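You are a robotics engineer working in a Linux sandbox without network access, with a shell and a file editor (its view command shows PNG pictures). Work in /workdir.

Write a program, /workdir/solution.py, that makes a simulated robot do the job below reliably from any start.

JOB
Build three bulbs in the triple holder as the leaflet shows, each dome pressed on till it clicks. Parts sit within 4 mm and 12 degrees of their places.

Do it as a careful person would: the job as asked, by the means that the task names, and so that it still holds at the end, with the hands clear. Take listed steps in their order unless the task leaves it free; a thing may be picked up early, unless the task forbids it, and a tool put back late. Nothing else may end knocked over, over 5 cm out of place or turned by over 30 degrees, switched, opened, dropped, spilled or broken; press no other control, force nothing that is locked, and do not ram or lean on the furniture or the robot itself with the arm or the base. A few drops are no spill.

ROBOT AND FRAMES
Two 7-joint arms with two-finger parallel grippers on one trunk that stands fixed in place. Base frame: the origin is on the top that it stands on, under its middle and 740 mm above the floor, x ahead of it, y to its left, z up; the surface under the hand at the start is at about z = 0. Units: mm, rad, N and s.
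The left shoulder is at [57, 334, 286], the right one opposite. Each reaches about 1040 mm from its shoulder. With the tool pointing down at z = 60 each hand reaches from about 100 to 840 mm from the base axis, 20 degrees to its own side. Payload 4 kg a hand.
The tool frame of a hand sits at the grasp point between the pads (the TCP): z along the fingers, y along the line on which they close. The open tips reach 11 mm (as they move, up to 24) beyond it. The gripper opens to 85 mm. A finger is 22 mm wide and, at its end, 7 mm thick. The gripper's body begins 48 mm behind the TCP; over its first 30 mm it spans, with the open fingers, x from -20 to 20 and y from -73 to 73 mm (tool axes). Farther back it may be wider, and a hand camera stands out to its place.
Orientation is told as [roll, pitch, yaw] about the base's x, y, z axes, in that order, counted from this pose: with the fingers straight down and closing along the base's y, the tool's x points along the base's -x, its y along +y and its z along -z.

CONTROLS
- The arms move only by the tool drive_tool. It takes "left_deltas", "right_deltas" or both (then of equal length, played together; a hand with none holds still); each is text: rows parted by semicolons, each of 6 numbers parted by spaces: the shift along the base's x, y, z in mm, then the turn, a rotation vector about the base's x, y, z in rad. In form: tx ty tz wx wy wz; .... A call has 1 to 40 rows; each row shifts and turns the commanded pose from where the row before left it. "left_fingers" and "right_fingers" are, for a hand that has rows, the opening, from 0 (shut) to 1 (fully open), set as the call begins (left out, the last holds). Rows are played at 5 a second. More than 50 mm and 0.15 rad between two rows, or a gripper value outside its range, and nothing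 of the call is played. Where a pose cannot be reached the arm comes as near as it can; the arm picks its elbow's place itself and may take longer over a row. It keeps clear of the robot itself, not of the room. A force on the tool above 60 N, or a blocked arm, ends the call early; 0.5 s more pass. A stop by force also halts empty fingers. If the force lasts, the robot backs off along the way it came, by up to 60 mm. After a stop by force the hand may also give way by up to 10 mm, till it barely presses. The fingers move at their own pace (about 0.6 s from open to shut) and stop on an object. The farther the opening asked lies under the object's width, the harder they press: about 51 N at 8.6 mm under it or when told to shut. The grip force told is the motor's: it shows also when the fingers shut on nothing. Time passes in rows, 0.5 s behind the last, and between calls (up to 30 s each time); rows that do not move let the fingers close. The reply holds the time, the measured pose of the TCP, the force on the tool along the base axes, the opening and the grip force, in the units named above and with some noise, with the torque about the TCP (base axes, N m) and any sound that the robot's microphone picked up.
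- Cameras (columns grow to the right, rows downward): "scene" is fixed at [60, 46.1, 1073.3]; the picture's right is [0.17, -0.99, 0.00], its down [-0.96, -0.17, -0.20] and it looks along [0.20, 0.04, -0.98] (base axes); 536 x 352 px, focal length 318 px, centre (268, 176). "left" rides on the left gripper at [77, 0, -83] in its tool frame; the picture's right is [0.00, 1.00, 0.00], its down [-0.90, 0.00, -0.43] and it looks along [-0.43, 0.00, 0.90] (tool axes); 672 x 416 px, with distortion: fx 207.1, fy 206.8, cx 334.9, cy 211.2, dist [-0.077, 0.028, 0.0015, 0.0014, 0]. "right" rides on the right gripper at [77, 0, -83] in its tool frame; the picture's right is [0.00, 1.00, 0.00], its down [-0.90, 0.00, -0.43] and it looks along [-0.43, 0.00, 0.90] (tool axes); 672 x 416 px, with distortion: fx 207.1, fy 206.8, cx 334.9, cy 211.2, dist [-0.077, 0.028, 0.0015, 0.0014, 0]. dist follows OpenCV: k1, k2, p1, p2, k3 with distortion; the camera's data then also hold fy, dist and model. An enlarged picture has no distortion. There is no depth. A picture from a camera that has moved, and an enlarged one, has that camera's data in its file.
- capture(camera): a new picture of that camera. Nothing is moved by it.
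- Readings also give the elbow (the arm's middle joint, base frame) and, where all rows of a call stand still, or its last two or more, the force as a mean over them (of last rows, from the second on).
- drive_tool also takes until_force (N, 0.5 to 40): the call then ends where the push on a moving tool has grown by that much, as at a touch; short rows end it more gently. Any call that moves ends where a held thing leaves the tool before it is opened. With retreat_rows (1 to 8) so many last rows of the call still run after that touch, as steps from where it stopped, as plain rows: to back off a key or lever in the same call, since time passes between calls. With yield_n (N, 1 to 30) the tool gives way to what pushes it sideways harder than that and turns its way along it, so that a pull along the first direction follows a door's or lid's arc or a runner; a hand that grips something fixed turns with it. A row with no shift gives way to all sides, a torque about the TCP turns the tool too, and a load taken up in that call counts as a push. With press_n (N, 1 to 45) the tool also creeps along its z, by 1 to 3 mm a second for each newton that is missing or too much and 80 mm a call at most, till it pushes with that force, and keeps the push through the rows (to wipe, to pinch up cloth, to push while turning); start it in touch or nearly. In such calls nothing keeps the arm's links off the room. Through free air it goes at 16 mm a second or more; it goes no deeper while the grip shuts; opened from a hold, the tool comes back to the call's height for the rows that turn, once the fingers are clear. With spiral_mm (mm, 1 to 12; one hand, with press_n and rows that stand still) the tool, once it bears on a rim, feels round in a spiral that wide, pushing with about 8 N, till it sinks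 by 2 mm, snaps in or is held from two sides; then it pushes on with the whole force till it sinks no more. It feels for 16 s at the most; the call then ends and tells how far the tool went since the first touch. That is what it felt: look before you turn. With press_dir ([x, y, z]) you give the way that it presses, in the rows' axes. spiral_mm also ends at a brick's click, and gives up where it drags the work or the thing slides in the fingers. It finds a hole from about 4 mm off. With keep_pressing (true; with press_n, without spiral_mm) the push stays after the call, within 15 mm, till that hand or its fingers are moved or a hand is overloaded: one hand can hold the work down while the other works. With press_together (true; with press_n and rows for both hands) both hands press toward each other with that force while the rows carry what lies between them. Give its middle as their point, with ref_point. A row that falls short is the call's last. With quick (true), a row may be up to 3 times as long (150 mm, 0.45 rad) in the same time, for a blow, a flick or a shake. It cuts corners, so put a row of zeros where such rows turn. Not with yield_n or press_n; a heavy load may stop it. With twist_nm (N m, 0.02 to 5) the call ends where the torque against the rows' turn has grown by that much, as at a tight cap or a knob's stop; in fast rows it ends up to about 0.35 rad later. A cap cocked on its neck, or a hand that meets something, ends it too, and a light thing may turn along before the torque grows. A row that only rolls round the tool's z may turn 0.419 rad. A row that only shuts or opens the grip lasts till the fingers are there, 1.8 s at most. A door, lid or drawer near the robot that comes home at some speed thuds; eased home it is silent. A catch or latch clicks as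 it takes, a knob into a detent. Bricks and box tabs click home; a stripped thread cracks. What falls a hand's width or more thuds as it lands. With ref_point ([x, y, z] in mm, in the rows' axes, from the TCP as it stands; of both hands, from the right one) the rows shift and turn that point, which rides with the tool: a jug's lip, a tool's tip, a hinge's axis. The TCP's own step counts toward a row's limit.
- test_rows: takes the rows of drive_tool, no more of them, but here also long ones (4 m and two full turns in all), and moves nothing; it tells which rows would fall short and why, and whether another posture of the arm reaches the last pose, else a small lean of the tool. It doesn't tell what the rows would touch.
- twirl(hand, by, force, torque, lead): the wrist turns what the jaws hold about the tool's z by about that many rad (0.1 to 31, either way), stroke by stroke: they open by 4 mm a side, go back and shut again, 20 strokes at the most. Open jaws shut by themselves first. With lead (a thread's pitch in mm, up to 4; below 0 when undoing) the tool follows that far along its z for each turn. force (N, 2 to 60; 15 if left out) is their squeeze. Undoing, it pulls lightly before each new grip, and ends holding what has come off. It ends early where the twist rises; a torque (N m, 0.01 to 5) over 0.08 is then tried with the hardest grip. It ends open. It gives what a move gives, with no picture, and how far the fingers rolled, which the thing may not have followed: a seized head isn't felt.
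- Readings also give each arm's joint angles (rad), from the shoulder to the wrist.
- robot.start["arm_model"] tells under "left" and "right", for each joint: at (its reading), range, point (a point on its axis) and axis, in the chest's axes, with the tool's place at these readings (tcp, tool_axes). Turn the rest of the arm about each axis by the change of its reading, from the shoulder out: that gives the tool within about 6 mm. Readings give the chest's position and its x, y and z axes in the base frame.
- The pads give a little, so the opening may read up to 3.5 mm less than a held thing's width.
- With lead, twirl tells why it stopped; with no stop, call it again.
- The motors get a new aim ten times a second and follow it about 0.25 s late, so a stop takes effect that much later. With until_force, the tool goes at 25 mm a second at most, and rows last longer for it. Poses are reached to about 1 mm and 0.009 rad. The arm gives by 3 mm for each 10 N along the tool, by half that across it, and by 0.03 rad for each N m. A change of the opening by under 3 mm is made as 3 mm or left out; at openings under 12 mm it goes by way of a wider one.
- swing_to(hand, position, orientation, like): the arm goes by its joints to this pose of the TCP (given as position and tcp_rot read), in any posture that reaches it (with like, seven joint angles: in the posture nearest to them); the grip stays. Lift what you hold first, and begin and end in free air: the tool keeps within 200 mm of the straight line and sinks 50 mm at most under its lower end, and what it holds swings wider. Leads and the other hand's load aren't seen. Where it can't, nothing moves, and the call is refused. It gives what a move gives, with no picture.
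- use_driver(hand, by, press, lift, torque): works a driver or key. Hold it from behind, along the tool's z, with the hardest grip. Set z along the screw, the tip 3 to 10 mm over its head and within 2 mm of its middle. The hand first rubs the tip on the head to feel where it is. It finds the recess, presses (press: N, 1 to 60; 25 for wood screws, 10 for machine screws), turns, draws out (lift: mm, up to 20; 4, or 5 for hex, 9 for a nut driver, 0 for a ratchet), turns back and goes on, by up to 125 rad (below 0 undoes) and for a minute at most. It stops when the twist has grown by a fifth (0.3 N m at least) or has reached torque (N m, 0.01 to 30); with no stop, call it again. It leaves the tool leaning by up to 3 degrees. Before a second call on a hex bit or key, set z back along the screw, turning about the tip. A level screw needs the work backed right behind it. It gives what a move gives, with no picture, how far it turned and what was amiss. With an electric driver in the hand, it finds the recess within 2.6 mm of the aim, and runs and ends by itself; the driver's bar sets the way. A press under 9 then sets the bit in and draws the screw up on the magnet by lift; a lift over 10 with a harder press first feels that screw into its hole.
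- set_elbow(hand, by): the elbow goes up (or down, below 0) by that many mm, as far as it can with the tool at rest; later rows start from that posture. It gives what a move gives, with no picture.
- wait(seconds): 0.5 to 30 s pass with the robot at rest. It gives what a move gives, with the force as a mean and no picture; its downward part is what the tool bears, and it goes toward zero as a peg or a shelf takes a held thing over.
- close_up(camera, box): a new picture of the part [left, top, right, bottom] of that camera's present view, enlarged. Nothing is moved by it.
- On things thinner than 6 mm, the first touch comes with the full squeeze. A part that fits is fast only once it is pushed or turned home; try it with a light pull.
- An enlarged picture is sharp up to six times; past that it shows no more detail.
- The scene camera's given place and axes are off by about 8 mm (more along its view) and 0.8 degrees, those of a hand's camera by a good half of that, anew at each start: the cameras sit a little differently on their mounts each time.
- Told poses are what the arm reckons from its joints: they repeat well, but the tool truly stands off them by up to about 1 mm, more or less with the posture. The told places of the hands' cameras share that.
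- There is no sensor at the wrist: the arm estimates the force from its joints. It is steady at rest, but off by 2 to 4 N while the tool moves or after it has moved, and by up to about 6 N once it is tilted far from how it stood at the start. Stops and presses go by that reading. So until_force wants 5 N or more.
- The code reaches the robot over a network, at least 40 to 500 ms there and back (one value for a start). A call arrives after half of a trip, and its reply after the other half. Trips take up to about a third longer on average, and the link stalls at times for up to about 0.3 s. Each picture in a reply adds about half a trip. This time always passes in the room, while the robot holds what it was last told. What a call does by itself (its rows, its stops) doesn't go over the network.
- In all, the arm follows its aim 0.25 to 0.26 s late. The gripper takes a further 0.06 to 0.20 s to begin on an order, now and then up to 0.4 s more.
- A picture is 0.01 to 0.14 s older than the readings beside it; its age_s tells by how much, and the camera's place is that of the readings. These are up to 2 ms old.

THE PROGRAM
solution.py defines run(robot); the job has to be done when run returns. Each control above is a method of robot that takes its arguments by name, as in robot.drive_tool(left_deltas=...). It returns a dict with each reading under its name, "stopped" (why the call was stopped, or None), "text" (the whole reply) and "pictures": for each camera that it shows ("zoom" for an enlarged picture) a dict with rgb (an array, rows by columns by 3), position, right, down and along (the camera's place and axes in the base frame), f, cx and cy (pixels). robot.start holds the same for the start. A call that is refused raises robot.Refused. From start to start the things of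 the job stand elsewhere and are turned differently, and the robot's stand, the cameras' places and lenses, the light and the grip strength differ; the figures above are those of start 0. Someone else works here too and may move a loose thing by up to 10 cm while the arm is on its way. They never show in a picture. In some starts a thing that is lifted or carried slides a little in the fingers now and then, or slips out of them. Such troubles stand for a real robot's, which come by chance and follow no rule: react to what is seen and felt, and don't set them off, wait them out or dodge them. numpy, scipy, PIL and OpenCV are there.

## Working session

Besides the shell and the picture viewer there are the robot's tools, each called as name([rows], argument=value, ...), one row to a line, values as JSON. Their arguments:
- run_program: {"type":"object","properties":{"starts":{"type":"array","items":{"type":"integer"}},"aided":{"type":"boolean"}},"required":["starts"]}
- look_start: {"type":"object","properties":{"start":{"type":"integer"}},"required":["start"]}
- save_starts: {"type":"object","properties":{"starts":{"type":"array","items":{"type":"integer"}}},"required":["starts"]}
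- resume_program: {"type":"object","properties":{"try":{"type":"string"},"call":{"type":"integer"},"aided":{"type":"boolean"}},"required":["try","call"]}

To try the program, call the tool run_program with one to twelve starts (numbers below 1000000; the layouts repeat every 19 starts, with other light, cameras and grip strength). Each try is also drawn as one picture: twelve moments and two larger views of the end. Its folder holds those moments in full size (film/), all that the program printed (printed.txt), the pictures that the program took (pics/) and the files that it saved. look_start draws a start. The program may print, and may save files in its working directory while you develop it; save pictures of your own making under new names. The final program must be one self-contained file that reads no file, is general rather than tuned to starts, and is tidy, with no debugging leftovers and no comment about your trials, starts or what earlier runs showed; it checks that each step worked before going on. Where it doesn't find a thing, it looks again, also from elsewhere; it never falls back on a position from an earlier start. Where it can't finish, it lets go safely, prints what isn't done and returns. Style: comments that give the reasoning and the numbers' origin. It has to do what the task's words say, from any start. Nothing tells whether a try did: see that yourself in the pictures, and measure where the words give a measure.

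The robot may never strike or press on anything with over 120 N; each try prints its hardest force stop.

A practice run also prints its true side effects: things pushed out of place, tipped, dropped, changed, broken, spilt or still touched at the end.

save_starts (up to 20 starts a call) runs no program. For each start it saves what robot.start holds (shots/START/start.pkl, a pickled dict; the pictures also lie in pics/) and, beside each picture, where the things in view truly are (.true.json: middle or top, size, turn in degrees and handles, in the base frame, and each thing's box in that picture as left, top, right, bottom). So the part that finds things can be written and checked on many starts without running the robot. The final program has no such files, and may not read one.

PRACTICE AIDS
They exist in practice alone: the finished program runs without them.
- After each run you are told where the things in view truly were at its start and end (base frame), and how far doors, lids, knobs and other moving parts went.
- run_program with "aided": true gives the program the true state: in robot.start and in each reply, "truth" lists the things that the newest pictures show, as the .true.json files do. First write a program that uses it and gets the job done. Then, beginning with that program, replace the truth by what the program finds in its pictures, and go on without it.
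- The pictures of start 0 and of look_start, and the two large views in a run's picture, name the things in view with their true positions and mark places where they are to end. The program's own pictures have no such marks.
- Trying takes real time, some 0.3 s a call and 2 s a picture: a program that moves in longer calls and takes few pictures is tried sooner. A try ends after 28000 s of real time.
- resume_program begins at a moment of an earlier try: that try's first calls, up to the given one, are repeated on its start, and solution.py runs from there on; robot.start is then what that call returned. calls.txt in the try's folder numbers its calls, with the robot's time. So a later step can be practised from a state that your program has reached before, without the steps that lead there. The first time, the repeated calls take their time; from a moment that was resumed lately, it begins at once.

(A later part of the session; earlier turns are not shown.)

View /workdir/tmp/a.png

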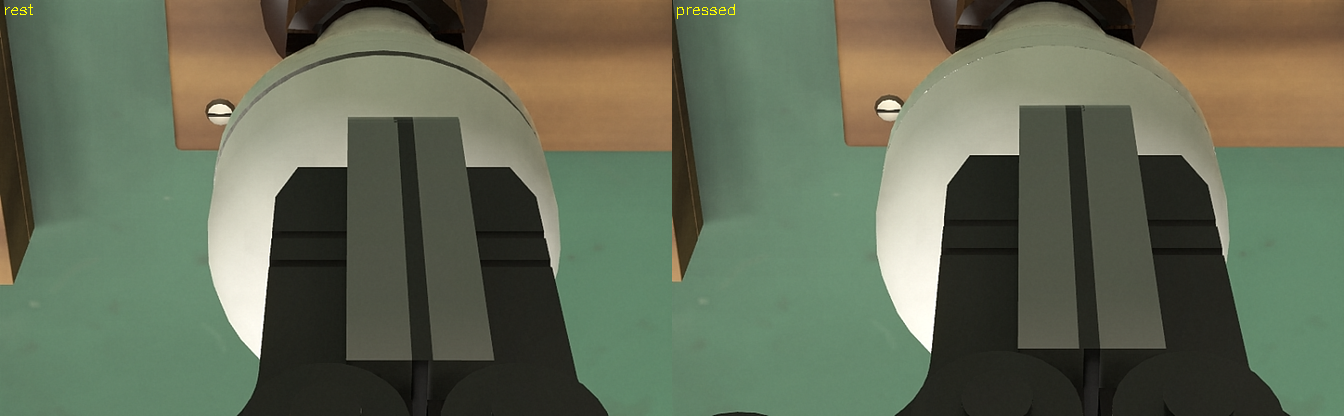

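```bash
cd /workdir && ls -la . dev tmp runs && cat dev/lib0.py dev/kin.py dev/v0.py
```

```text
.:
total 44
drwxr-xr-x  8 agent agent 4096 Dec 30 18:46 .
drwxr-xr-x 22 root  root  4096 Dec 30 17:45 ..
drwxr-xr-x  2 agent agent 4096 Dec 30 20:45 dev
drwxr-xr-x  2 agent agent 4096 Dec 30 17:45 pics
drwxr-xr-x 12 agent agent 4096 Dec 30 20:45 runs
drwxr-xr-x 21 agent agent 4096 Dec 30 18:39 shots
-rw-r--r--  1 agent agent 6891 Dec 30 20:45 solution.py
drwxr-xr-x  3 agent agent 4096 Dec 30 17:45 start0
drwxr-xr-x  2 agent agent 4096 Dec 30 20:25 tmp

dev:
total 48
drwxr-xr-x 2 agent agent 4096 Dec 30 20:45 .
drwxr-xr-x 8 agent agent 4096 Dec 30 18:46 ..
-rw-r--r-- 1 agent agent 1521 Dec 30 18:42 e1.py
-rw-r--r-- 1 agent agent 1839 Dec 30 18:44 e2.py
-rw-r--r-- 1 agent agent 1113 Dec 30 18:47 e3.py
-rw-r--r-- 1 agent agent 1734 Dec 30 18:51 e4.py
-rw-r--r-- 1 agent agent 2925 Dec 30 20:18 e5.py
-rw-r--r-- 1 agent agent 2952 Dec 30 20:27 e6.py
-rw-r--r-- 1 agent agent 1216 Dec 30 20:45 e7.py
-rw-r--r-- 1 agent agent 3124 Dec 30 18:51 kin.py
-rw-r--r-- 1 agent agent 2551 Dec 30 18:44 lib0.py
-rw-r--r-- 1 agent agent 3006 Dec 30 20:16 v0.py

runs:
total 48
drwxr-xr-x 12 agent agent 4096 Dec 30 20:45 .
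drwxr-xr-x  8 agent agent 4096 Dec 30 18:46 ..
drwxr-xr-x  3 agent agent 4096 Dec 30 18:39 002_start1
drwxr-xr-x  4 agent agent 4096 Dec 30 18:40 003_start0
drwxr-xr-x  4 agent agent 4096 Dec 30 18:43 004_start0
drwxr-xr-x  4 agent agent 4096 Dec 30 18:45 005_start0
drwxr-xr-x  4 agent agent 4096 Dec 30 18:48 006_start0
drwxr-xr-x  4 agent agent 4096 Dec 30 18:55 007_start0
drwxr-xr-x  4 agent agent 4096 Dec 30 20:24 008_start0
drwxr-xr-x  4 agent agent 4096 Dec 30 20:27 009_start0
drwxr-xr-x  4 agent agent 4096 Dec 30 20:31 010_start0
drwxr-xr-x  4 agent agent 4096 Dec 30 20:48 011_start0

tmp:
total 10060
drwxr-xr-x 2 agent agent    4096 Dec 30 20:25 .
drwxr-xr-x 8 agent agent    4096 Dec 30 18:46 ..
-rw-r--r-- 1 agent agent  606368 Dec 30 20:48 a.png
-rw-r--r-- 1 agent agent 1762243 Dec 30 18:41 b.png
-rw-r--r-- 1 agent agent    2575 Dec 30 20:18 cal.py
-rw-r--r-- 1 agent agent     293 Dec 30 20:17 fix0.pkl
-rw-r--r-- 1 agent agent     864 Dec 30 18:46 k.py
-rw-r--r-- 1 agent agent  961160 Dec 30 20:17 left.png
-rw-r--r-- 1 agent agent     187 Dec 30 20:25 log.sh
-rw-r--r-- 1 agent agent     841 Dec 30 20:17 meas.py
-rw-r--r-- 1 agent agent     999 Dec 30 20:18 meas2.py
-rw-r--r-- 1 agent agent    2371 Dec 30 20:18 meas3.py
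-rw-r--r-- 1 agent agent     547 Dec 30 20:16 mont.py
-rw-r--r-- 1 agent agent     961 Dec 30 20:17 rectv.py
-rw-r--r-- 1 agent agent 1066908 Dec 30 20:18 right.png
-rw-r--r-- 1 agent agent    1048 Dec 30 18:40 sheet.py
-rw-r--r-- 1 agent agent 2666603 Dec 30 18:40 sheet0.png
-rw-r--r-- 1 agent agent  342243 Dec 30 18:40 sheet18.png
-rw-r--r-- 1 agent agent 2827768 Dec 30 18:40 sheet9.png
import numpy as np, cv2, pickle
from scipy.spatial.transform import Rotation as Rot
R0=np.diag([-1.,1.,-1.])
def Rrpy(rpy): return Rot.from_euler('xyz',rpy).as_matrix()@R0
def rot(yaw=0,pitch=0,roll=0): return Rrpy([roll,pitch,yaw])
def project(p,X):
    X=np.atleast_2d(X)-p['position']
    x=X@p['right']/(X@p['along']); y=X@p['down']/(X@p['along'])
    if 'dist' in p:
        k1,k2,p1,p2,k3=p['dist']; r2=x*x+y*y; g=1+k1*r2+k2*r2*r2
        x,y=x*g+2*p1*x*y+p2*(r2+2*x*x), y*g+p1*(r2+2*y*y)+2*p2*x*y
    return np.c_[p['f']*x+p['cx'],p.get('fy',p['f'])*y+p['cy']]
class Bot:
    def __init__(s,robot):
        s.robot=robot; s.r=robot.start; s.cmd={h:s.pose(h) for h in('left','right')}; s.last={}
    def pose(s,h): return np.array(s.r[h+'_position']),Rrpy(s.r[h+'_tcp_rot'])
    def brief(s,h,tag=''):
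        r=s.r
        print(tag,'t',r['clock'],h,r[h+'_position'],r[h+'_tcp_rot'],'F',r[h+'_ft_force'],'T',r[h+'_wrist_torque'],'gap',r[h+'_finger_gap'],r[h+'_finger_force'],'stop',r['stopped'],[ (k,r[k]) for k in r if 'sound' in k or 'heard' in k])
    def move(s,h,pos=None,R=None,step=40,n=None,fingers=None,tag='',**kw):
        p,Q=s.cmd[h]
        pos=p if pos is None else np.array(pos,float); R=Q if R is None else R
        d=pos-p; rv=Rot.from_matrix(R@Q.T).as_rotvec()
        n=n or int(max(np.ceil(np.linalg.norm(d)/step),np.ceil(np.linalg.norm(rv)/0.12),1))
        row=' '.join(f'{v:.5f}' for v in list(d/n)+list(rv/n))
        if fingers is not None: kw[h+'_fingers']=fingers
        s.r=s.robot.drive_tool(**{h+'_deltas':';'.join([row]*n)},**kw)
        s.cmd[h]=(pos,R)
        m,M=s.pose(h)
        off=np.linalg.norm(m-pos)>4 or Rot.from_matrix(M@R.T).magnitude()>0.03
        if s.r['stopped'] or kw.get('press_n') or off:
            s.cmd[h]=s.pose(h); print('   TEXT:',[l for l in s.r['text'].split('\n') if not l.startswith(('left_','right_','chest','clock'))], s.r[h+'_joint angles'])
        s.brief(h,tag+f' ->{np.round(pos,1)}')
        return s.r
    def cap(s,c):
        r=s.robot.capture(camera=c); s.last[c]=r['pictures'][c]; return s.last[c]
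    def zoom(s,c,X,half=40,name=None):
        p=s.cap(c); u,v=project(p,X)[0]
        H,W=p['rgb'].shape[:2]; hw=half*W/H
        u=np.clip(u,hw,W-hw); v=np.clip(v,half,H-half)
        box=[int(max(u-hw,0)),int(max(v-half,0)),int(min(u+hw,W)),int(min(v+half,H))]
        z=s.robot.close_up(camera=c,box=box)['pictures']['zoom']
        if name:
            pickle.dump((p,z,s.r),open(name+'.pkl','wb')); cv2.imwrite(name+'.png',z['rgb'][...,::-1])
        return z

SH={'left':np.array([60,330,285.6]),'right':np.array([60,-330,285.6])}
L1,L2,L3=420.8,314.4,309.5
def wrap(a): return (a+np.pi)%(2*np.pi)-np.pi
def Rz(a): return Rot.from_rotvec([0,0,a]).as_matrix()
def Ry(a): return Rot.from_rotvec([0,a,0]).as_matrix()
def ik(h,p,R,sw=0.):
    w=np.array(p)-L3*R[:,2]-SH[h]; d=np.linalg.norm(w)
    c=(d*d-L1*L1-L2*L2)/(2*L1*L2)
    if abs(c)>1: return None
    q4=np.arccos(c); u=w/d
    up=np.array([0,0,1.])-u[2]*u; up/=np.linalg.norm(up)
    side=np.cross(up,u)
    al=np.arccos((d*d+L1*L1-L2*L2)/(2*L1*d))
    n=np.cos(sw)*up+np.sin(sw)*side
    e=np.cos(al)*u+np.sin(al)*n
    y=np.cross(n,u); x=np.cross(y,e)
    A=np.c_[x,y,e]
    a1,a2,a3=Rot.from_matrix(A).as_euler('ZYZ')
    B=(A@Ry(q4)).T@R@Rz(np.pi)
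    a5,a6,a7=Rot.from_matrix(B).as_euler('ZYZ')
    s=1 if h=='left' else -1
    return np.array([-s*a1,a2,s*a3,q4,s*a5,a6,s*a7])
def swing(b,h,p,R,sw=0.,tag=''):
    q=ik(h,p,R,sw)
    rpy=Rot.from_matrix(R@R0.T).as_euler('xyz')
    try:
        b.r=b.robot.swing_to(hand=h,position=[float(v) for v in p],orientation=[float(v) for v in rpy],like=[float(v) for v in q])
    except b.robot.Refused as e:
        print('REFUSED',tag,p,e); return False
    b.cmd[h]=(np.array(p,float),R); b.brief(h,'swing'+tag); print('   want',q.round(2),'got',b.r[h+'_joint angles'],b.r[h+'_elbow'], extra(b.r))
    return True
def extra(r): return [l for l in r['text'].split('\n') if not l.startswith(('left_','right_','chest','clock'))]
def polar(b,h,p,rel,tag=''):
    """rel: yaw counted from camera-outward"""
    p0,Q=b.cmd[h]; S=SH[h]; p=np.array(p,float)
    def pol(p): return np.array([np.hypot(*(p-S)[:2]),np.arctan2(p[1]-S[1],p[0]-S[0]),p[2]])
    a,c=pol(p0),pol(p)
    y0=Rot.from_matrix(Q@R0.T).as_euler('xyz')[2]; r0=wrap(y0-a[1]-np.pi)
    L=np.hypot(np.hypot(c[0]-a[0],c[2]-a[2]),max(a[0],c[0])*(c[1]-a[1]))
    n=int(max(np.ceil(L/40),np.ceil(abs(rel-r0+c[1]-a[1])/0.13),1))
    rows=[];pp,QQ=p0,Q
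    for k in range(1,n+1):
        t=k/n; m=a+(c-a)*t
        pn=np.array([S[0]+m[0]*np.cos(m[1]),S[1]+m[0]*np.sin(m[1]),m[2]]); Qn=rot(m[1]+np.pi+r0+(rel-r0)*t)
        rows.append(' '.join(f'{v:.5f}' for v in list(pn-pp)+list(Rot.from_matrix(Qn@QQ.T).as_rotvec()))); pp,QQ=pn,Qn
    for k in range(0,n,40):
        b.r=b.robot.drive_tool(**{h+'_deltas':';'.join(rows[k:k+40])})
    b.cmd[h]=(pp,QQ)
    m,M=b.pose(h)
    if np.linalg.norm(m-pp)>4 or Rot.from_matrix(M@QQ.T).magnitude()>0.03: b.cmd[h]=(m,M)
    b.brief(h,f'polar{tag} {p}'); print('   planar',ik(h,pp,QQ).round(2),'got',b.r[h+'_joint angles'],b.r[h+'_elbow'],extra(b.r))
CAM=np.array([77.,0,-83])
def view(b,h,X,off,height,yaw,half,name,hover=None):
    """camera at X+off, at that height; half = half extent in mm"""
    R=rot(yaw); C=np.array([X[0]+off[0],X[1]+off[1],height]); p=C-R@CAM
    az=np.arctan2(p[1]-SH[h][1],p[0]-SH[h][0]); rel=wrap(yaw-az-np.pi)
    if hover:
        q=b.cmd[h][0]
        if q[2]<hover: b.move(h,(q[0],q[1],hover))
        polar(b,h,(p[0],p[1],max(hover,p[2])),rel)
    polar(b,h,p,rel)
    b.move(h)
    d=np.linalg.norm(C-X)
    b.zoom(h,X,max(35,half*207/d*1.15),name)
import numpy as np, cv2, pickle
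from scipy.spatial.transform import Rotation as Rot
from scipy.optimize import least_squares
from scipy.ndimage import map_coordinates, gaussian_filter1d
np.set_printoptions(precision=2,suppress=True,linewidth=170)
def rv(v): return cv2.Rodrigues(np.asarray(v,float))[0]
def Rz(a): return rv([0,0,a])
class View:
    def __init__(s,p,fix=None):
        s.p=p; s.rgb=p['rgb'].astype(np.float32); s.set(np.zeros(6) if fix is None else fix)
    def set(s,fix):
        A=np.array([s.p['right'],s.p['down'],s.p['along']]); s.R=rv(fix[3:])@A; s.c=np.array(s.p['position'])+fix[:3]@A
    def px(s,X):
        Y=(np.asarray(X,float)-s.c)@s.R.T; x=Y[...,0]/Y[...,2]; y=Y[...,1]/Y[...,2]; p=s.p
        if 'dist' in p:
            k1,k2,p1,p2,k3=p['dist']; r2=x*x+y*y; g=1+k1*r2+k2*r2*r2
            x,y=x*g+2*p1*x*y+p2*(r2+2*x*x), y*g+p1*(r2+2*y*y)+2*p2*x*y
        return np.stack([p['f']*x+p['cx']-.5,p.get('fy',p['f'])*y+p['cy']-.5],-1)
    def ray(s,uv):
        p=s.p; uv=np.atleast_2d(uv).astype(float)
        K=np.array([[p['f'],0,p['cx']-.5],[0,p.get('fy',p['f']),p['cy']-.5],[0,0,1]])
        n=cv2.undistortPoints(uv[:,None],K,np.array(p.get('dist',np.zeros(5))))[:,0]
        return np.c_[n,np.ones(len(n))]@s.R
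    def at(s,uv,z):
        d=s.ray(uv); return s.c+d*((z-s.c[2])/d[:,2:3])
def ring(r,z,n=48,ph=0):
    a=ph+np.arange(n)*2*np.pi/n; return np.c_[r*np.cos(a),r*np.sin(a),np.full(n,z)]
def rect(a,b,z): return np.array([[a,b,z],[-a,b,z],[-a,-b,z],[a,-b,z]],float)
def hull_samples(uv,step=4):
    """indices i,j, weight t, normals"""
    idx=cv2.convexHull(uv.astype(np.float32),returnPoints=False)[:,0]; c=uv[idx].mean(0)
    I,J,T,N=[],[],[],[]
    for i,j in zip(idx,np.roll(idx,-1)):
        d=uv[j]-uv[i]; L=np.hypot(*d)
        if L<1e-6: continue
        n=np.array([d[1],-d[0]])/L; n*=np.sign(n@(uv[i]-c)); k=max(1,int(L/step))
        for t in (np.arange(k)+.5)/k: I.append(i);J.append(j);T.append(t);N.append(n)
    return np.array(I),np.array(J),np.array(T)[:,None],np.array(N),uv[idx]
def edges(F,uv,N,reach,sign=-1):
    s=np.arange(-reach-2,reach+2.01,.5); P=uv[:,None]+s[None,:,None]*N[:,None]
    pr=map_coordinates(F,[P[...,1],P[...,0]],order=1,cval=np.nan)
    ok=np.isfinite(pr).all(1); pr=np.nan_to_num(pr)
    g=gaussian_filter1d(pr,2,axis=1,order=1,mode='nearest')*2
    g=np.abs(g) if sign==0 else sign*g
    k=g[:,4:-4].argmax(1)+4; r=np.arange(len(k)); a,b,c=g[r,k-1],g[r,k],g[r,k+1]
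    d=s[k]+.5*np.clip(.5*(a-c)/np.minimum(a-2*b+c,-1e-6),-1,1)
    return uv+d[:,None]*N, np.where(ok&(b>=a)&(b>=c),b,0)
def draw(v,polys,name=None,sc=1,pts=None):
    im=cv2.resize(v.p['rgb'],None,fx=sc,fy=sc,interpolation=cv2.INTER_CUBIC)[...,::-1].copy()
    for P in polys: cv2.polylines(im,[np.round(((v.px(P)+.5)*sc-.5)*16).astype(np.int32)],True,(255,0,255),1,cv2.LINE_AA,4)
    if pts is not None:
        for p in pts: cv2.circle(im,tuple(np.round((p+.5)*sc-.5).astype(int)),1,(0,255,255),-1)
    if name: cv2.imwrite(name,im)
    return im
```

```bash
cd /workdir && cat tmp/cal.py tmp/sheet.py tmp/mont.py tmp/log.sh; python3 tmp/sheet.py | head -150
```

```text
import sys,glob; sys.path.insert(0,'/workdir/dev')
from v0 import *
def shape(s):
    a,b,h,pitch,rf,hf,rc,hc=s
    prim=[rect(a,b,h)]
    for k in(-1,0,1):
        o=[k*pitch,0,0]
        prim.append(np.r_[ring(rf,h,24),ring(rf,hf,24)]+o); prim.append(np.r_[ring(rc,hf,12),ring(rc,hc,12)]+o)
    return prim
out={}
for hand in('right','left'):
    V=[View(pickle.load(open(f,'rb'))[1]) for f in sorted(glob.glob(f'runs/007_start0/cal_{hand}_*.pkl'))]
    x=np.r_[pickle.load(open("tmp/fix0.pkl","rb"))[hand],299.5,-75.5,np.pi/2,135,40,18,90,24,22,18,44.]
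    def world(x): return [P@Rz(x[8]).T+[x[6],x[7],0] for P in shape(x[9:])]
    for reach in (6,4,3,2,2,1,1):
        obs=[];W=world(x)
        for v in V:
            v.set(x[:6]); mm=v.p['f']/np.linalg.norm(v.c-[300,-80,12])
            F=v.rgb[...,0]-.6*v.rgb[...,1]
            hs=[hull_samples(v.px(P)) for P in W]
            for k,(I,J,T,N,H) in enumerate(hs):
                uv=v.px(W[k][I]*(1-T)+W[k][J]*T)
                keep=np.ones(len(uv),bool)
                for m in range(1,7):
                    if m!=k: keep&=np.array([cv2.pointPolygonTest(hs[m][4].astype(np.float32),tuple(map(float,p)),True)<-1 for p in uv])
                if k: keep&=np.array([cv2.pointPolygonTest(hs[0][4].astype(np.float32),tuple(map(float,p)),True)>3 for p in uv])
                if k in(2,4,6):
                    L=shape(x[9:])[k]; L=L[I]*(1-T)+L[J]*T; keep&=np.abs(L[:,1])>7
                e,g=edges(F,uv,N,max(2,reach*mm*.7),1 if k else -1); keep&=g>4
                obs.append((v,k,I[keep],J[keep],T[keep],N[keep],e[keep],mm))
        def res(x,split=False):
            W=world(x); r=[]
            for v in V: v.set(x[:6])
            for v,k,I,J,T,N,e,mm in obs: r.append(((v.px(W[k][I]*(1-T)+W[k][J]*T)-e)*N).sum(1)/mm)
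            return r if split else np.r_[np.concatenate(r),(x[11]-18)*30]
        x=least_squares(res,x,loss='cauchy',f_scale=max(.3,reach/8),x_scale='jac',max_nfev=15).x
    r=res(x,True); print(hand,x[:3],np.degrees(x[3:6]),x[6:8],np.degrees(x[8]),x[9:],'mad',np.median(np.abs(np.concatenate(r))))
    out[hand]=x[:6]
    # per-view residual shift
    for v in V:
        def rs(d):
            W=world(x); return np.concatenate([((v.px(W[k][I]*(1-T)+W[k][J]*T+d)-e)*N).sum(1)/mm for vv,k,I,J,T,N,e,mm in obs if vv is v])
        o=least_squares(rs,np.zeros(3),loss='cauchy',f_scale=.2); print('   ',o.x,np.median(np.abs(o.fun)).round(3))
    draw(V[1],[P[:len(P)//2] for P in W[1:]]+[P[len(P)//2:] for P in W[1:]]+[W[0]],f'tmp/{hand}.png',2)
pickle.dump(out,open('tmp/fix0.pkl','wb'))
import pickle,json,numpy as np,cv2
ims=[]
for s in range(19):
    st=pickle.load(open(f'shots/{s}/start.pkl','rb'))
    im=st['pictures']['scene']['rgb'].copy()
    cv2.putText(im,str(s),(5,25),0,0.9,(255,255,0),2)
    ims.append(im)
    print('==',s,'L',st['left_position'],'R',st['right_position'],'cam',st['pictures']['scene']['position'],st['pictures']['scene']['f'],im.shape, st['pictures']['left']['f'], st['chest position'])
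    th={}
    for c in ('scene','left','right'):
        for t in json.load(open(f'shots/{s}/pics/000_{c}.true.json'))['things']:
            th[(t['name'],tuple(t['centre']))]=t
    names=sorted(set(k[0] for k in th))
    for n in names:
        print('   ',n,[ (int(t['centre'][0]),int(t['centre'][1]),int(t['centre'][2]),int(t['yaw']),t['tilt']) for k,t in th.items() if k[0]==n])
ims.append(np.zeros_like(ims[0]))
for k in range(0,20,9):
    sub=ims[k:k+9]
    while len(sub)<9: sub.append(np.zeros_like(ims[0]))
    cv2.imwrite(f'tmp/sheet{k}.png',np.vstack([np.hstack(sub[i:i+3]) for i in (0,3,6)])[...,::-1])
import sys,cv2,numpy as np,os
out=sys.argv[1]; cols=int(sys.argv[2]); fs=sys.argv[3:]
sc=float(os.environ.get('SC',1))
ims=[cv2.resize(cv2.imread(f),None,fx=sc,fy=sc,interpolation=cv2.INTER_AREA) for f in fs]
H=max(i.shape[0] for i in ims); W=max(i.shape[1] for i in ims)
rows=(len(ims)+cols-1)//cols
M=np.zeros((rows*H,cols*W,3),np.uint8)
for k,(f,i) in enumerate(zip(fs,ims)):
    i=i.copy(); cv2.putText(i,f.split('/')[-1][:-4],(3,14),0,0.5,(0,255,255),1)
    M[k//cols*H:k//cols*H+i.shape[0],k%cols*W:k%cols*W+i.shape[1]]=i
cv2.imwrite(out,M)
grep -v "^   planar" $1/printed.txt | sed -e "s/\"\(left\|right\) joints allow a turn about the tool's z of: [^\"]*\"//" -e 's/ T \[[^]]*\]//' -e 's/stop None \[\]//' | cut -c1-${2:-260}
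== 0 L [470.7, 271.6, 321.6] R [498.1, -217.4, 292.3] cam [  60.    46.1 1073.3] 317.7 (352, 536, 3) 207.1 [-0.1, -0.1, 285.7]
    bulb dome [(406, -130, 16, 134, 0), (428, 140, 16, -179, 0), (439, 335, 16, 93, 0)]
    bulb housing [(440, 64, 35, 79, 0), (138, 12, 35, -98, 0), (521, 177, 35, -133, 0)]
    diode plate [(450, -43, 8, -94, 0), (367, -245, 8, -12, 0), (438, -236, 8, 152, 0)]
    driver board block [(250, -350, 9, -90, 0)]
    housing board [(260, 220, 11, -90, 0)]
    lamp driver [(440, -289, 19, -134, 0), (467, -334, 19, -51, 0)]
    leaflet [(601, -101, 133, -91, 0)]
== 1 L [538.4, 73.9, 307.9] R [411.5, -355.6, 281.4] cam [-92.9 388.2 895.8] 353.3 (352, 536, 3) 207.1 [0.0, 0.0, 285.5]
    bulb dome [(426, -106, 16, 19, 0), (202, -118, 16, 94, 0), (489, 58, 16, -146, 0)]
    bulb housing [(400, 0, 35, -109, 0), (52, 132, 35, 32, 0), (165, -236, 35, -46, 0)]
    diode plate [(391, -251, 8, 105, 0), (395, -336, 8, 154, 0)]
    driver board block [(250, -500, 9, -90, 0)]
    housing board [(260, 70, 11, -90, 0)]
    lamp driver [(501, -496, 19, -33, 0), (345, -398, 19, 173, 0), (334, -546, 19, 46, 0)]
    leaflet [(611, -235, 133, -96, 0)]
== 2 L [366.2, 86.7, 329.2] R [459.4, -290.3, 259.0] cam [  -8.7 -281.7 1099.5] 409.5 (352, 536, 3) 207.1 [0.1, 0.2, 285.7]
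    bulb dome [(140, -139, 16, 12, 0), (399, -60, 16, 37, 0), (357, 179, 16, -132, 0)]
    bulb housing [(310, 2, 35, -120, 0), (177, 21, 35, 93, 0), (452, 129, 35, 21, 0)]
    diode plate [(454, -289, 8, -146, 0), (515, -414, 8, -128, 0), (483, -513, 8, 96, 0)]
    driver board block [(250, -450, 9, -90, 0)]
    housing board [(260, 120, 11, -90, 0)]
    lamp driver [(395, -189, 19, 12, 0), (145, -254, 19, 145, 0), (212, -200, 19, -28, 0)]
    leaflet [(609, -116, 133, -90, 0)]
== 3 L [425.2, 173.0, 261.9] R [412.7, -203.2, 338.4] cam [-113.5  -67.5 1110.3] 410.0 (352, 536, 3) 207.1 [0.1, 0.0, 285.9]
    bulb dome [(379, 225, 16, -44, 0), (289, 244, 16, 108, 0), (68, 100, 16, -35, 0)]
    bulb housing [(322, 115, 35, -149, 0), (301, -17, 35, -121, 0), (90, -130, 35, -99, 0)]
    diode plate [(289, -551, 8, -122, 0), (368, -380, 8, 11, 0), (130, -639, 8, 142, 0)]
    housing board [(210, 70, 11, -90, 0)]
    lamp driver [(362, -178, 19, 25, 0), (175, -168, 19, 163, 0), (389, -513, 19, 178, 0)]
    leaflet [(538, -178, 133, -92, 0)]
== 4 L [415.5, 196.7, 308.6] R [448.7, -100.4, 296.4] cam [  49.3   -8.8 1125.7] 398.3 (352, 536, 3) 207.1 [-0.2, 0.1, 285.9]
    bulb dome [(358, 250, 16, -24, 0), (423, 111, 16, -117, 0), (415, -74, 16, -19, 0)]
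    bulb housing [(86, 131, 35, -51, 0), (195, 20, 35, -34, 0), (196, -120, 35, -46, 0)]
    diode plate [(449, -274, 8, -143, 0), (414, -185, 8, 20, 0), (416, -485, 8, 124, 0)]
    housing board [(260, 120, 11, -90, 0)]
    lamp driver [(168, -272, 19, 132, 0), (356, -514, 19, -44, 0), (429, -398, 19, 135, 0)]
    leaflet [(606, -87, 133, -89, 0)]
== 5 L [413.3, 201.9, 283.2] R [431.2, -160.5, 251.5] cam [-115.3   54.  1104.4] 483.6 (352, 536, 3) 207.1 [0.1, -0.0, 286.0]
    bulb dome [(456, -195, 16, 84, 0), (445, -34, 16, -171, 0), (430, 421, 16, 86, 0)]
    bulb housing [(482, 253, 35, 3, 0), (232, -5, 35, 10, 0), (130, -51, 35, 160, 0)]
    diode plate [(399, -116, 8, 102, 0), (323, -307, 8, 160, 0), (108, -216, 8, -58, 0)]
    driver board block [(250, -350, 9, -90, 0)]
    housing board [(260, 220, 11, -90, 0)]
    lamp driver [(416, -355, 19, -82, 0), (354, -468, 19, -12, 0)]
    leaflet [(611, -189, 133, -92, 0)]
== 6 L [427.0, 506.9, 267.1] R [376.0, 14.5, 292.8] cam [-126.5  233.2 1166.6] 375.8 (352, 536, 3) 207.1 [0.0, 0.2, 285.9]
    bulb dome [(111, -117, 16, -27, 0), (374, 183, 16, 17, 0), (406, -19, 16, 112, 0)]
    bulb housing [(299, 410, 35, -126, 0), (47, 150, 35, -128, 0), (164, 102, 35, -73, 0)]
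    diode plate [(315, -526, 8, -169, 0), (196, -166, 8, 41, 0), (331, -264, 8, 117, 0)]
    housing board [(263, 271, 11, -95, 0)]
    lamp driver [(400, -300, 19, 17, 0), (410, -226, 19, 5, 0), (344, -393, 19, 14, 0)]
    leaflet [(588, -141, 133, -90, 0)]
    tray [(370, 850, 14, -90, 0)]
== 7 L [516.1, 325.0, 283.9] R [444.0, -120.1, 334.0] cam [  74.7  174.9 1077. ] 467.1 (352, 536, 3) 207.1 [0.1, -0.0, 285.8]
    bulb dome [(388, 391, 16, -104, 0), (171, 101, 16, -132, 0), (346, 65, 16, -176, 0)]
    bulb housing [(352, 222, 35, 172, 0), (425, -116, 35, 94, 0), (159, -22, 35, -126, 0)]
    diode plate [(161, -212, 8, -27, 0), (359, -340, 8, 0, 0), (435, -310, 8, 2, 0)]
    housing board [(260, 170, 11, -90, 0)]
    lamp driver [(390, -178, 19, 48, 0), (155, -92, 19, -45, 0), (311, -426, 19, -110, 0)]
    leaflet [(627, -51, 133, -89, 0)]
== 8 L [463.1, 422.1, 350.8] R [455.5, -63.7, 258.2] cam [-557.9 1048.9 1329.4] 483.6 (352, 536, 3) 207.1 [-0.1, 0.1, 285.6]
    bulb dome [(68, 165, 16, -110, 0), (422, -214, 16, -139, 0), (537, 74, 16, 100, 0)]
    bulb housing [(383, 158, 35, 59, 0), (445, 284, 35, -93, 0), (139, -4, 35, -158, 0)]
    diode plate [(396, -325, 8, -152, 0), (390, -447, 8, 30, 0), (137, -248, 8, 70, 0)]
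    housing board [(224, 62, 11, -114, 0)]
    lamp driver [(353, -249, 19, 119, 0), (316, -409, 19, -47, 0)]
    leaflet [(593, -264, 133, -87, 0)]
== 9 L [454.5, 68.8, 283.7] R [442.6, -315.7, 300.2] cam [ 104.4 -233.5 1059.6] 483.6 (352, 536, 3) 207.1 [-0.0, -0.2, 285.7]
    bulb dome [(310, -268, 16, 175, 0), (236, 94, 16, -118, 0), (119, 163, 16, -28, 0)]
    bulb housing [(237, -101, 35, 102, 0), (378, -57, 35, 127, 0), (333, 57, 35, -73, 0)]
    diode plate [(408, -460, 8, -122, 0), (662, -100, 8, 66, 0), (533, -522, 8, 105, 0)]
    driver board block [(495, -354, 9, -45, 0)]
    housing board [(99, 57, 11, -45, 0)]
    lamp driver [(320, -354, 19, 143, 0), (670, -245, 19, -144, 0), (572, -134, 19, -77, 0)]
    leaflet [(492, 154, 133, -39, 0)]
== 10 L [441.9, 316.3, 348.9] R [454.4, -67.3, 284.9] cam [ -41.3  260.9 1112.8] 321.7 (352, 536, 3) 207.1 [-0.1, 0.1, 285.7]
    bulb dome [(509, 173, 16, 56, 0), (445, -2, 16, 179, 0), (362, 444, 16, -6, 0)]
    bulb housing [(82, 194, 35, 109, 0), (346, 157, 35, 96, 0), (233, 36, 35, -179, 0)]
    diode plate [(202, -134, 8, -142, 0), (379, -453, 8, 53, 0), (415, -204, 8, 152, 0)]
    driver board block [(250, -350, 9, -90, 0)]
    housing board [(260, 220, 11, -90, 0)]
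    lamp driver [(483, -365, 19, 2, 0), (208, -485, 19, -18, 0), (375, -295, 19, 60, 0)]
    leaflet [(603, -150, 133, -90, 0)]
== 11 L [497.2, 478.6, 271.8] R [375.6, -26.4, 314.7] cam [-101.8    7.8 1070. ] 483.6 (352, 536, 3) 207.1 [0.1, -0.1, 285.7]
    bulb dome [(355, 405, 16, 0, 0), (245, 524, 16, 157, 0), (533, 353, 16, -177, 0)]
    bulb housing [(461, 68, 35, 45, 0), (96, 108, 35, 42, 0), (197, -30, 35, -25, 0)]
    diode plate [(233, -109, 8, 174, 0), (416, -230, 8, -16, 0), (448, -101, 8, -95, 0)]
    driver board block [(250, -250, 9, -90, 0)]
    housing board [(260, 320, 11, -90, 0)]
    lamp driver [(132, -217, 19, 21, 0), (90, -139, 19, -95, 0), (110, -92, 19, -6, 0)]
    leaflet [(623, 17, 133, -89, 0)]
== 12 L [453.1, 78.7, 305.2] R [507.2, -364.3, 290.5] cam [  13.9  148.1 1051.4] 379.5 (352, 536, 3) 207.1 [-0.2, 0.2, 285.8]
    bulb dome [(400, -125, 16, 4, 0), (509, 61, 16, 96, 0), (515, 216, 16, 55, 0)]
    bulb housing [(175, -48, 35, -160, 0), (311, 193, 35, 71, 0), (404, -228, 35, 6, 0)]
    diode plate [(431, -377, 8, -2, 0), (96, -167, 8, 38, 0), (331, -546, 8, 124, 0)]
    driver board block [(250, -450, 9, -90, 0)]
    housing board [(275, 140, 11, -69, 0)]
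    lamp driver [(220, -286, 19, 141, 0), (367, -404, 19, -23, 0), (454, -469, 19, 142, 0)]
    leaflet [(587, -282, 133, -88, 0)]
== 13 L [429.1, 166.0, 359.5] R [470.3, -272.5, 334.8] cam [-175.5  371.5  814.1] 376.1 (352, 536, 3) 207.1 [-0.0, -0.0, 285.8]
    bulb dome [(139, -175, 16, -163, 0), (567, 119, 16, 75, 0), (348, 150, 16, 173, 0)]
    bulb housing [(454, 59, 35, -58, 0), (160, -19, 35, 135, 0), (175, 214, 35, -25, 0)]
    diode plate [(393, -145, 8, -159, 0), (366, -531, 8, -52, 0), (179, -383, 8, -101, 0)]
    driver board block [(250, -450, 9, -90, 0)]
    housing board [(260, 120, 11, -90, 0)]
    lamp driver [(377, -226, 19, -164, 0), (377, -285, 19, 157, 0), (373, -464, 19, 143, 0)]
    leaflet [(577, -224, 133, -85, 0)]
== 14 L [435.5, 148.0, 251.9] R [464.0, -282.8, 259.2] cam [ 118.   133.4 1030.4] 393.2 (352, 536, 3) 207.1 [0.1, 0.0, 285.9]
    bulb dome [(377, 178, 16, 46, 0), (432, -15, 16, -160, 0), (105, -26, 16, 175, 0)]
    bulb housing [(70, 99, 35, 46, 0), (181, -129, 35, 149, 0), (411, -105, 35, -148, 0)]
    diode plate [(395, -304, 8, -15, 0), (397, -186, 8, -93, 0), (360, -394, 8, 78, 0)]
    driver board block [(250, -450, 9, -90, 0)]
    housing board [(260, 120, 11, -90, 0)]
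    lamp driver [(188, -351, 19, -140, 0), (356, -452, 19, -46, 0), (349, -510, 19, 76, 0)]
    leaflet [(616, -174, 133, -93, 0)]
== 15 L [459.3, -22.8, 361.4] R [514.8, -505.3, 284.0] cam [-278.7  335.7  839.7] 483.6 (352, 536, 3) 207.1 [0.0, -0.2, 285.8]
    bulb dome [(371, -189, 16, -91, 0), (435, 201, 16, 161, 0), (358, 68, 16, -166, 0)]
    bulb housing [(135, -18, 35, -171, 0), (142, -120, 35, 139, 0), (189, 74, 35, -55, 0)]
    diode plate [(142, -205, 8, 121, 0), (344, -424, 8, -149, 0), (376, -272, 8, 85, 0)]
    driver board block [(200, -450, 9, -90, 0)]
    lamp driver [(147, -269, 19, -168, 0), (61, -256, 19, 34, 0)]
    leaflet [(542, -157, 133, -86, 0)]
== 16 L [434.7, 150.1, 340.2] R [467.3, -277.7, 338.5] cam [-115.8   36.3 1178.3] 360.6 (352, 536, 3) 207.1 [0.0, -0.1, 285.7]
    bulb dome [(383, 59, 16, 153, 0), (282, 292, 16, 146, 0), (304, 192, 16, 86, 0)]
    bulb housing [(174, 264, 35, 69, 0), (324, -35, 35, -17, 0), (22, -152, 35, -121, 0)]
    diode plate [(270, -552, 8, -164, 0), (328, -477, 8, -171, 0), (380, -645, 8, -5, 0)]
    housing board [(210, 70, 11, -90, 0)]
    lamp driver [(89, -603, 19, 39, 0), (272, -453, 19, 44, 0), (350, -331, 19, 41, 0)]
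    leaflet [(573, -227, 133, -90, 0)]
== 17 L [430.1, 162.4, 338.5] R [530.5, -239.2, 265.8] cam [ -30.1 -143.2 1115.8] 405.6 (352, 536, 3) 207.1 [-0.1, -0.1, 285.8]
    bulb dome [(111, -5, 16, 178, 0), (130, -84, 16, -91, 0), (346, 17, 16, -126, 0)]
    bulb housing [(36, 201, 35, 115, 0), (370, 158, 35, 13, 0), (170, -198, 35, -65, 0)]
    diode plate [(19, -221, 8, -104, 0), (391, -459, 8, 9, 0)]
    driver board block [(200, -400, 9, -90, 0)]
    housing board [(210, 170, 11, -90, 0)]
    lamp driver [(322, -222, 19, -77, 0), (344, -172, 19, -153, 0), (297, -402, 19, 166, 0)]
    leaflet [(505, -174, 133, -90, 0)]
== 18 L [424.8, 418.3, 259.5] R [376.1, -11.2, 289.6] cam [-137.    83.9 1144.3] 388.6 (352, 536, 3) 207.1 [0.0, 0.0, 285.8]
    bulb dome [(384, -53, 16, -148, 0), (368, 95, 16, -162, 0), (87, -73, 16, -151, 0)]
    bulb housing [(384, 224, 35, 95, 0), (204, 365, 35, -11, 0), (112, 77, 35, -19, 0)]
    diode plate [(94, -153, 8, -90, 0), (329, -393, 8, 48, 0), (171, -584, 8, 27, 0)]
    housing board [(210, 170, 11, -90, 0)]
    lamp driver [(389, -311, 19, -102, 0), (347, -447, 19, 58, 0), (270, -303, 19, -29, 0)]
    leaflet [(570, -101, 133, -88, 0)]
```

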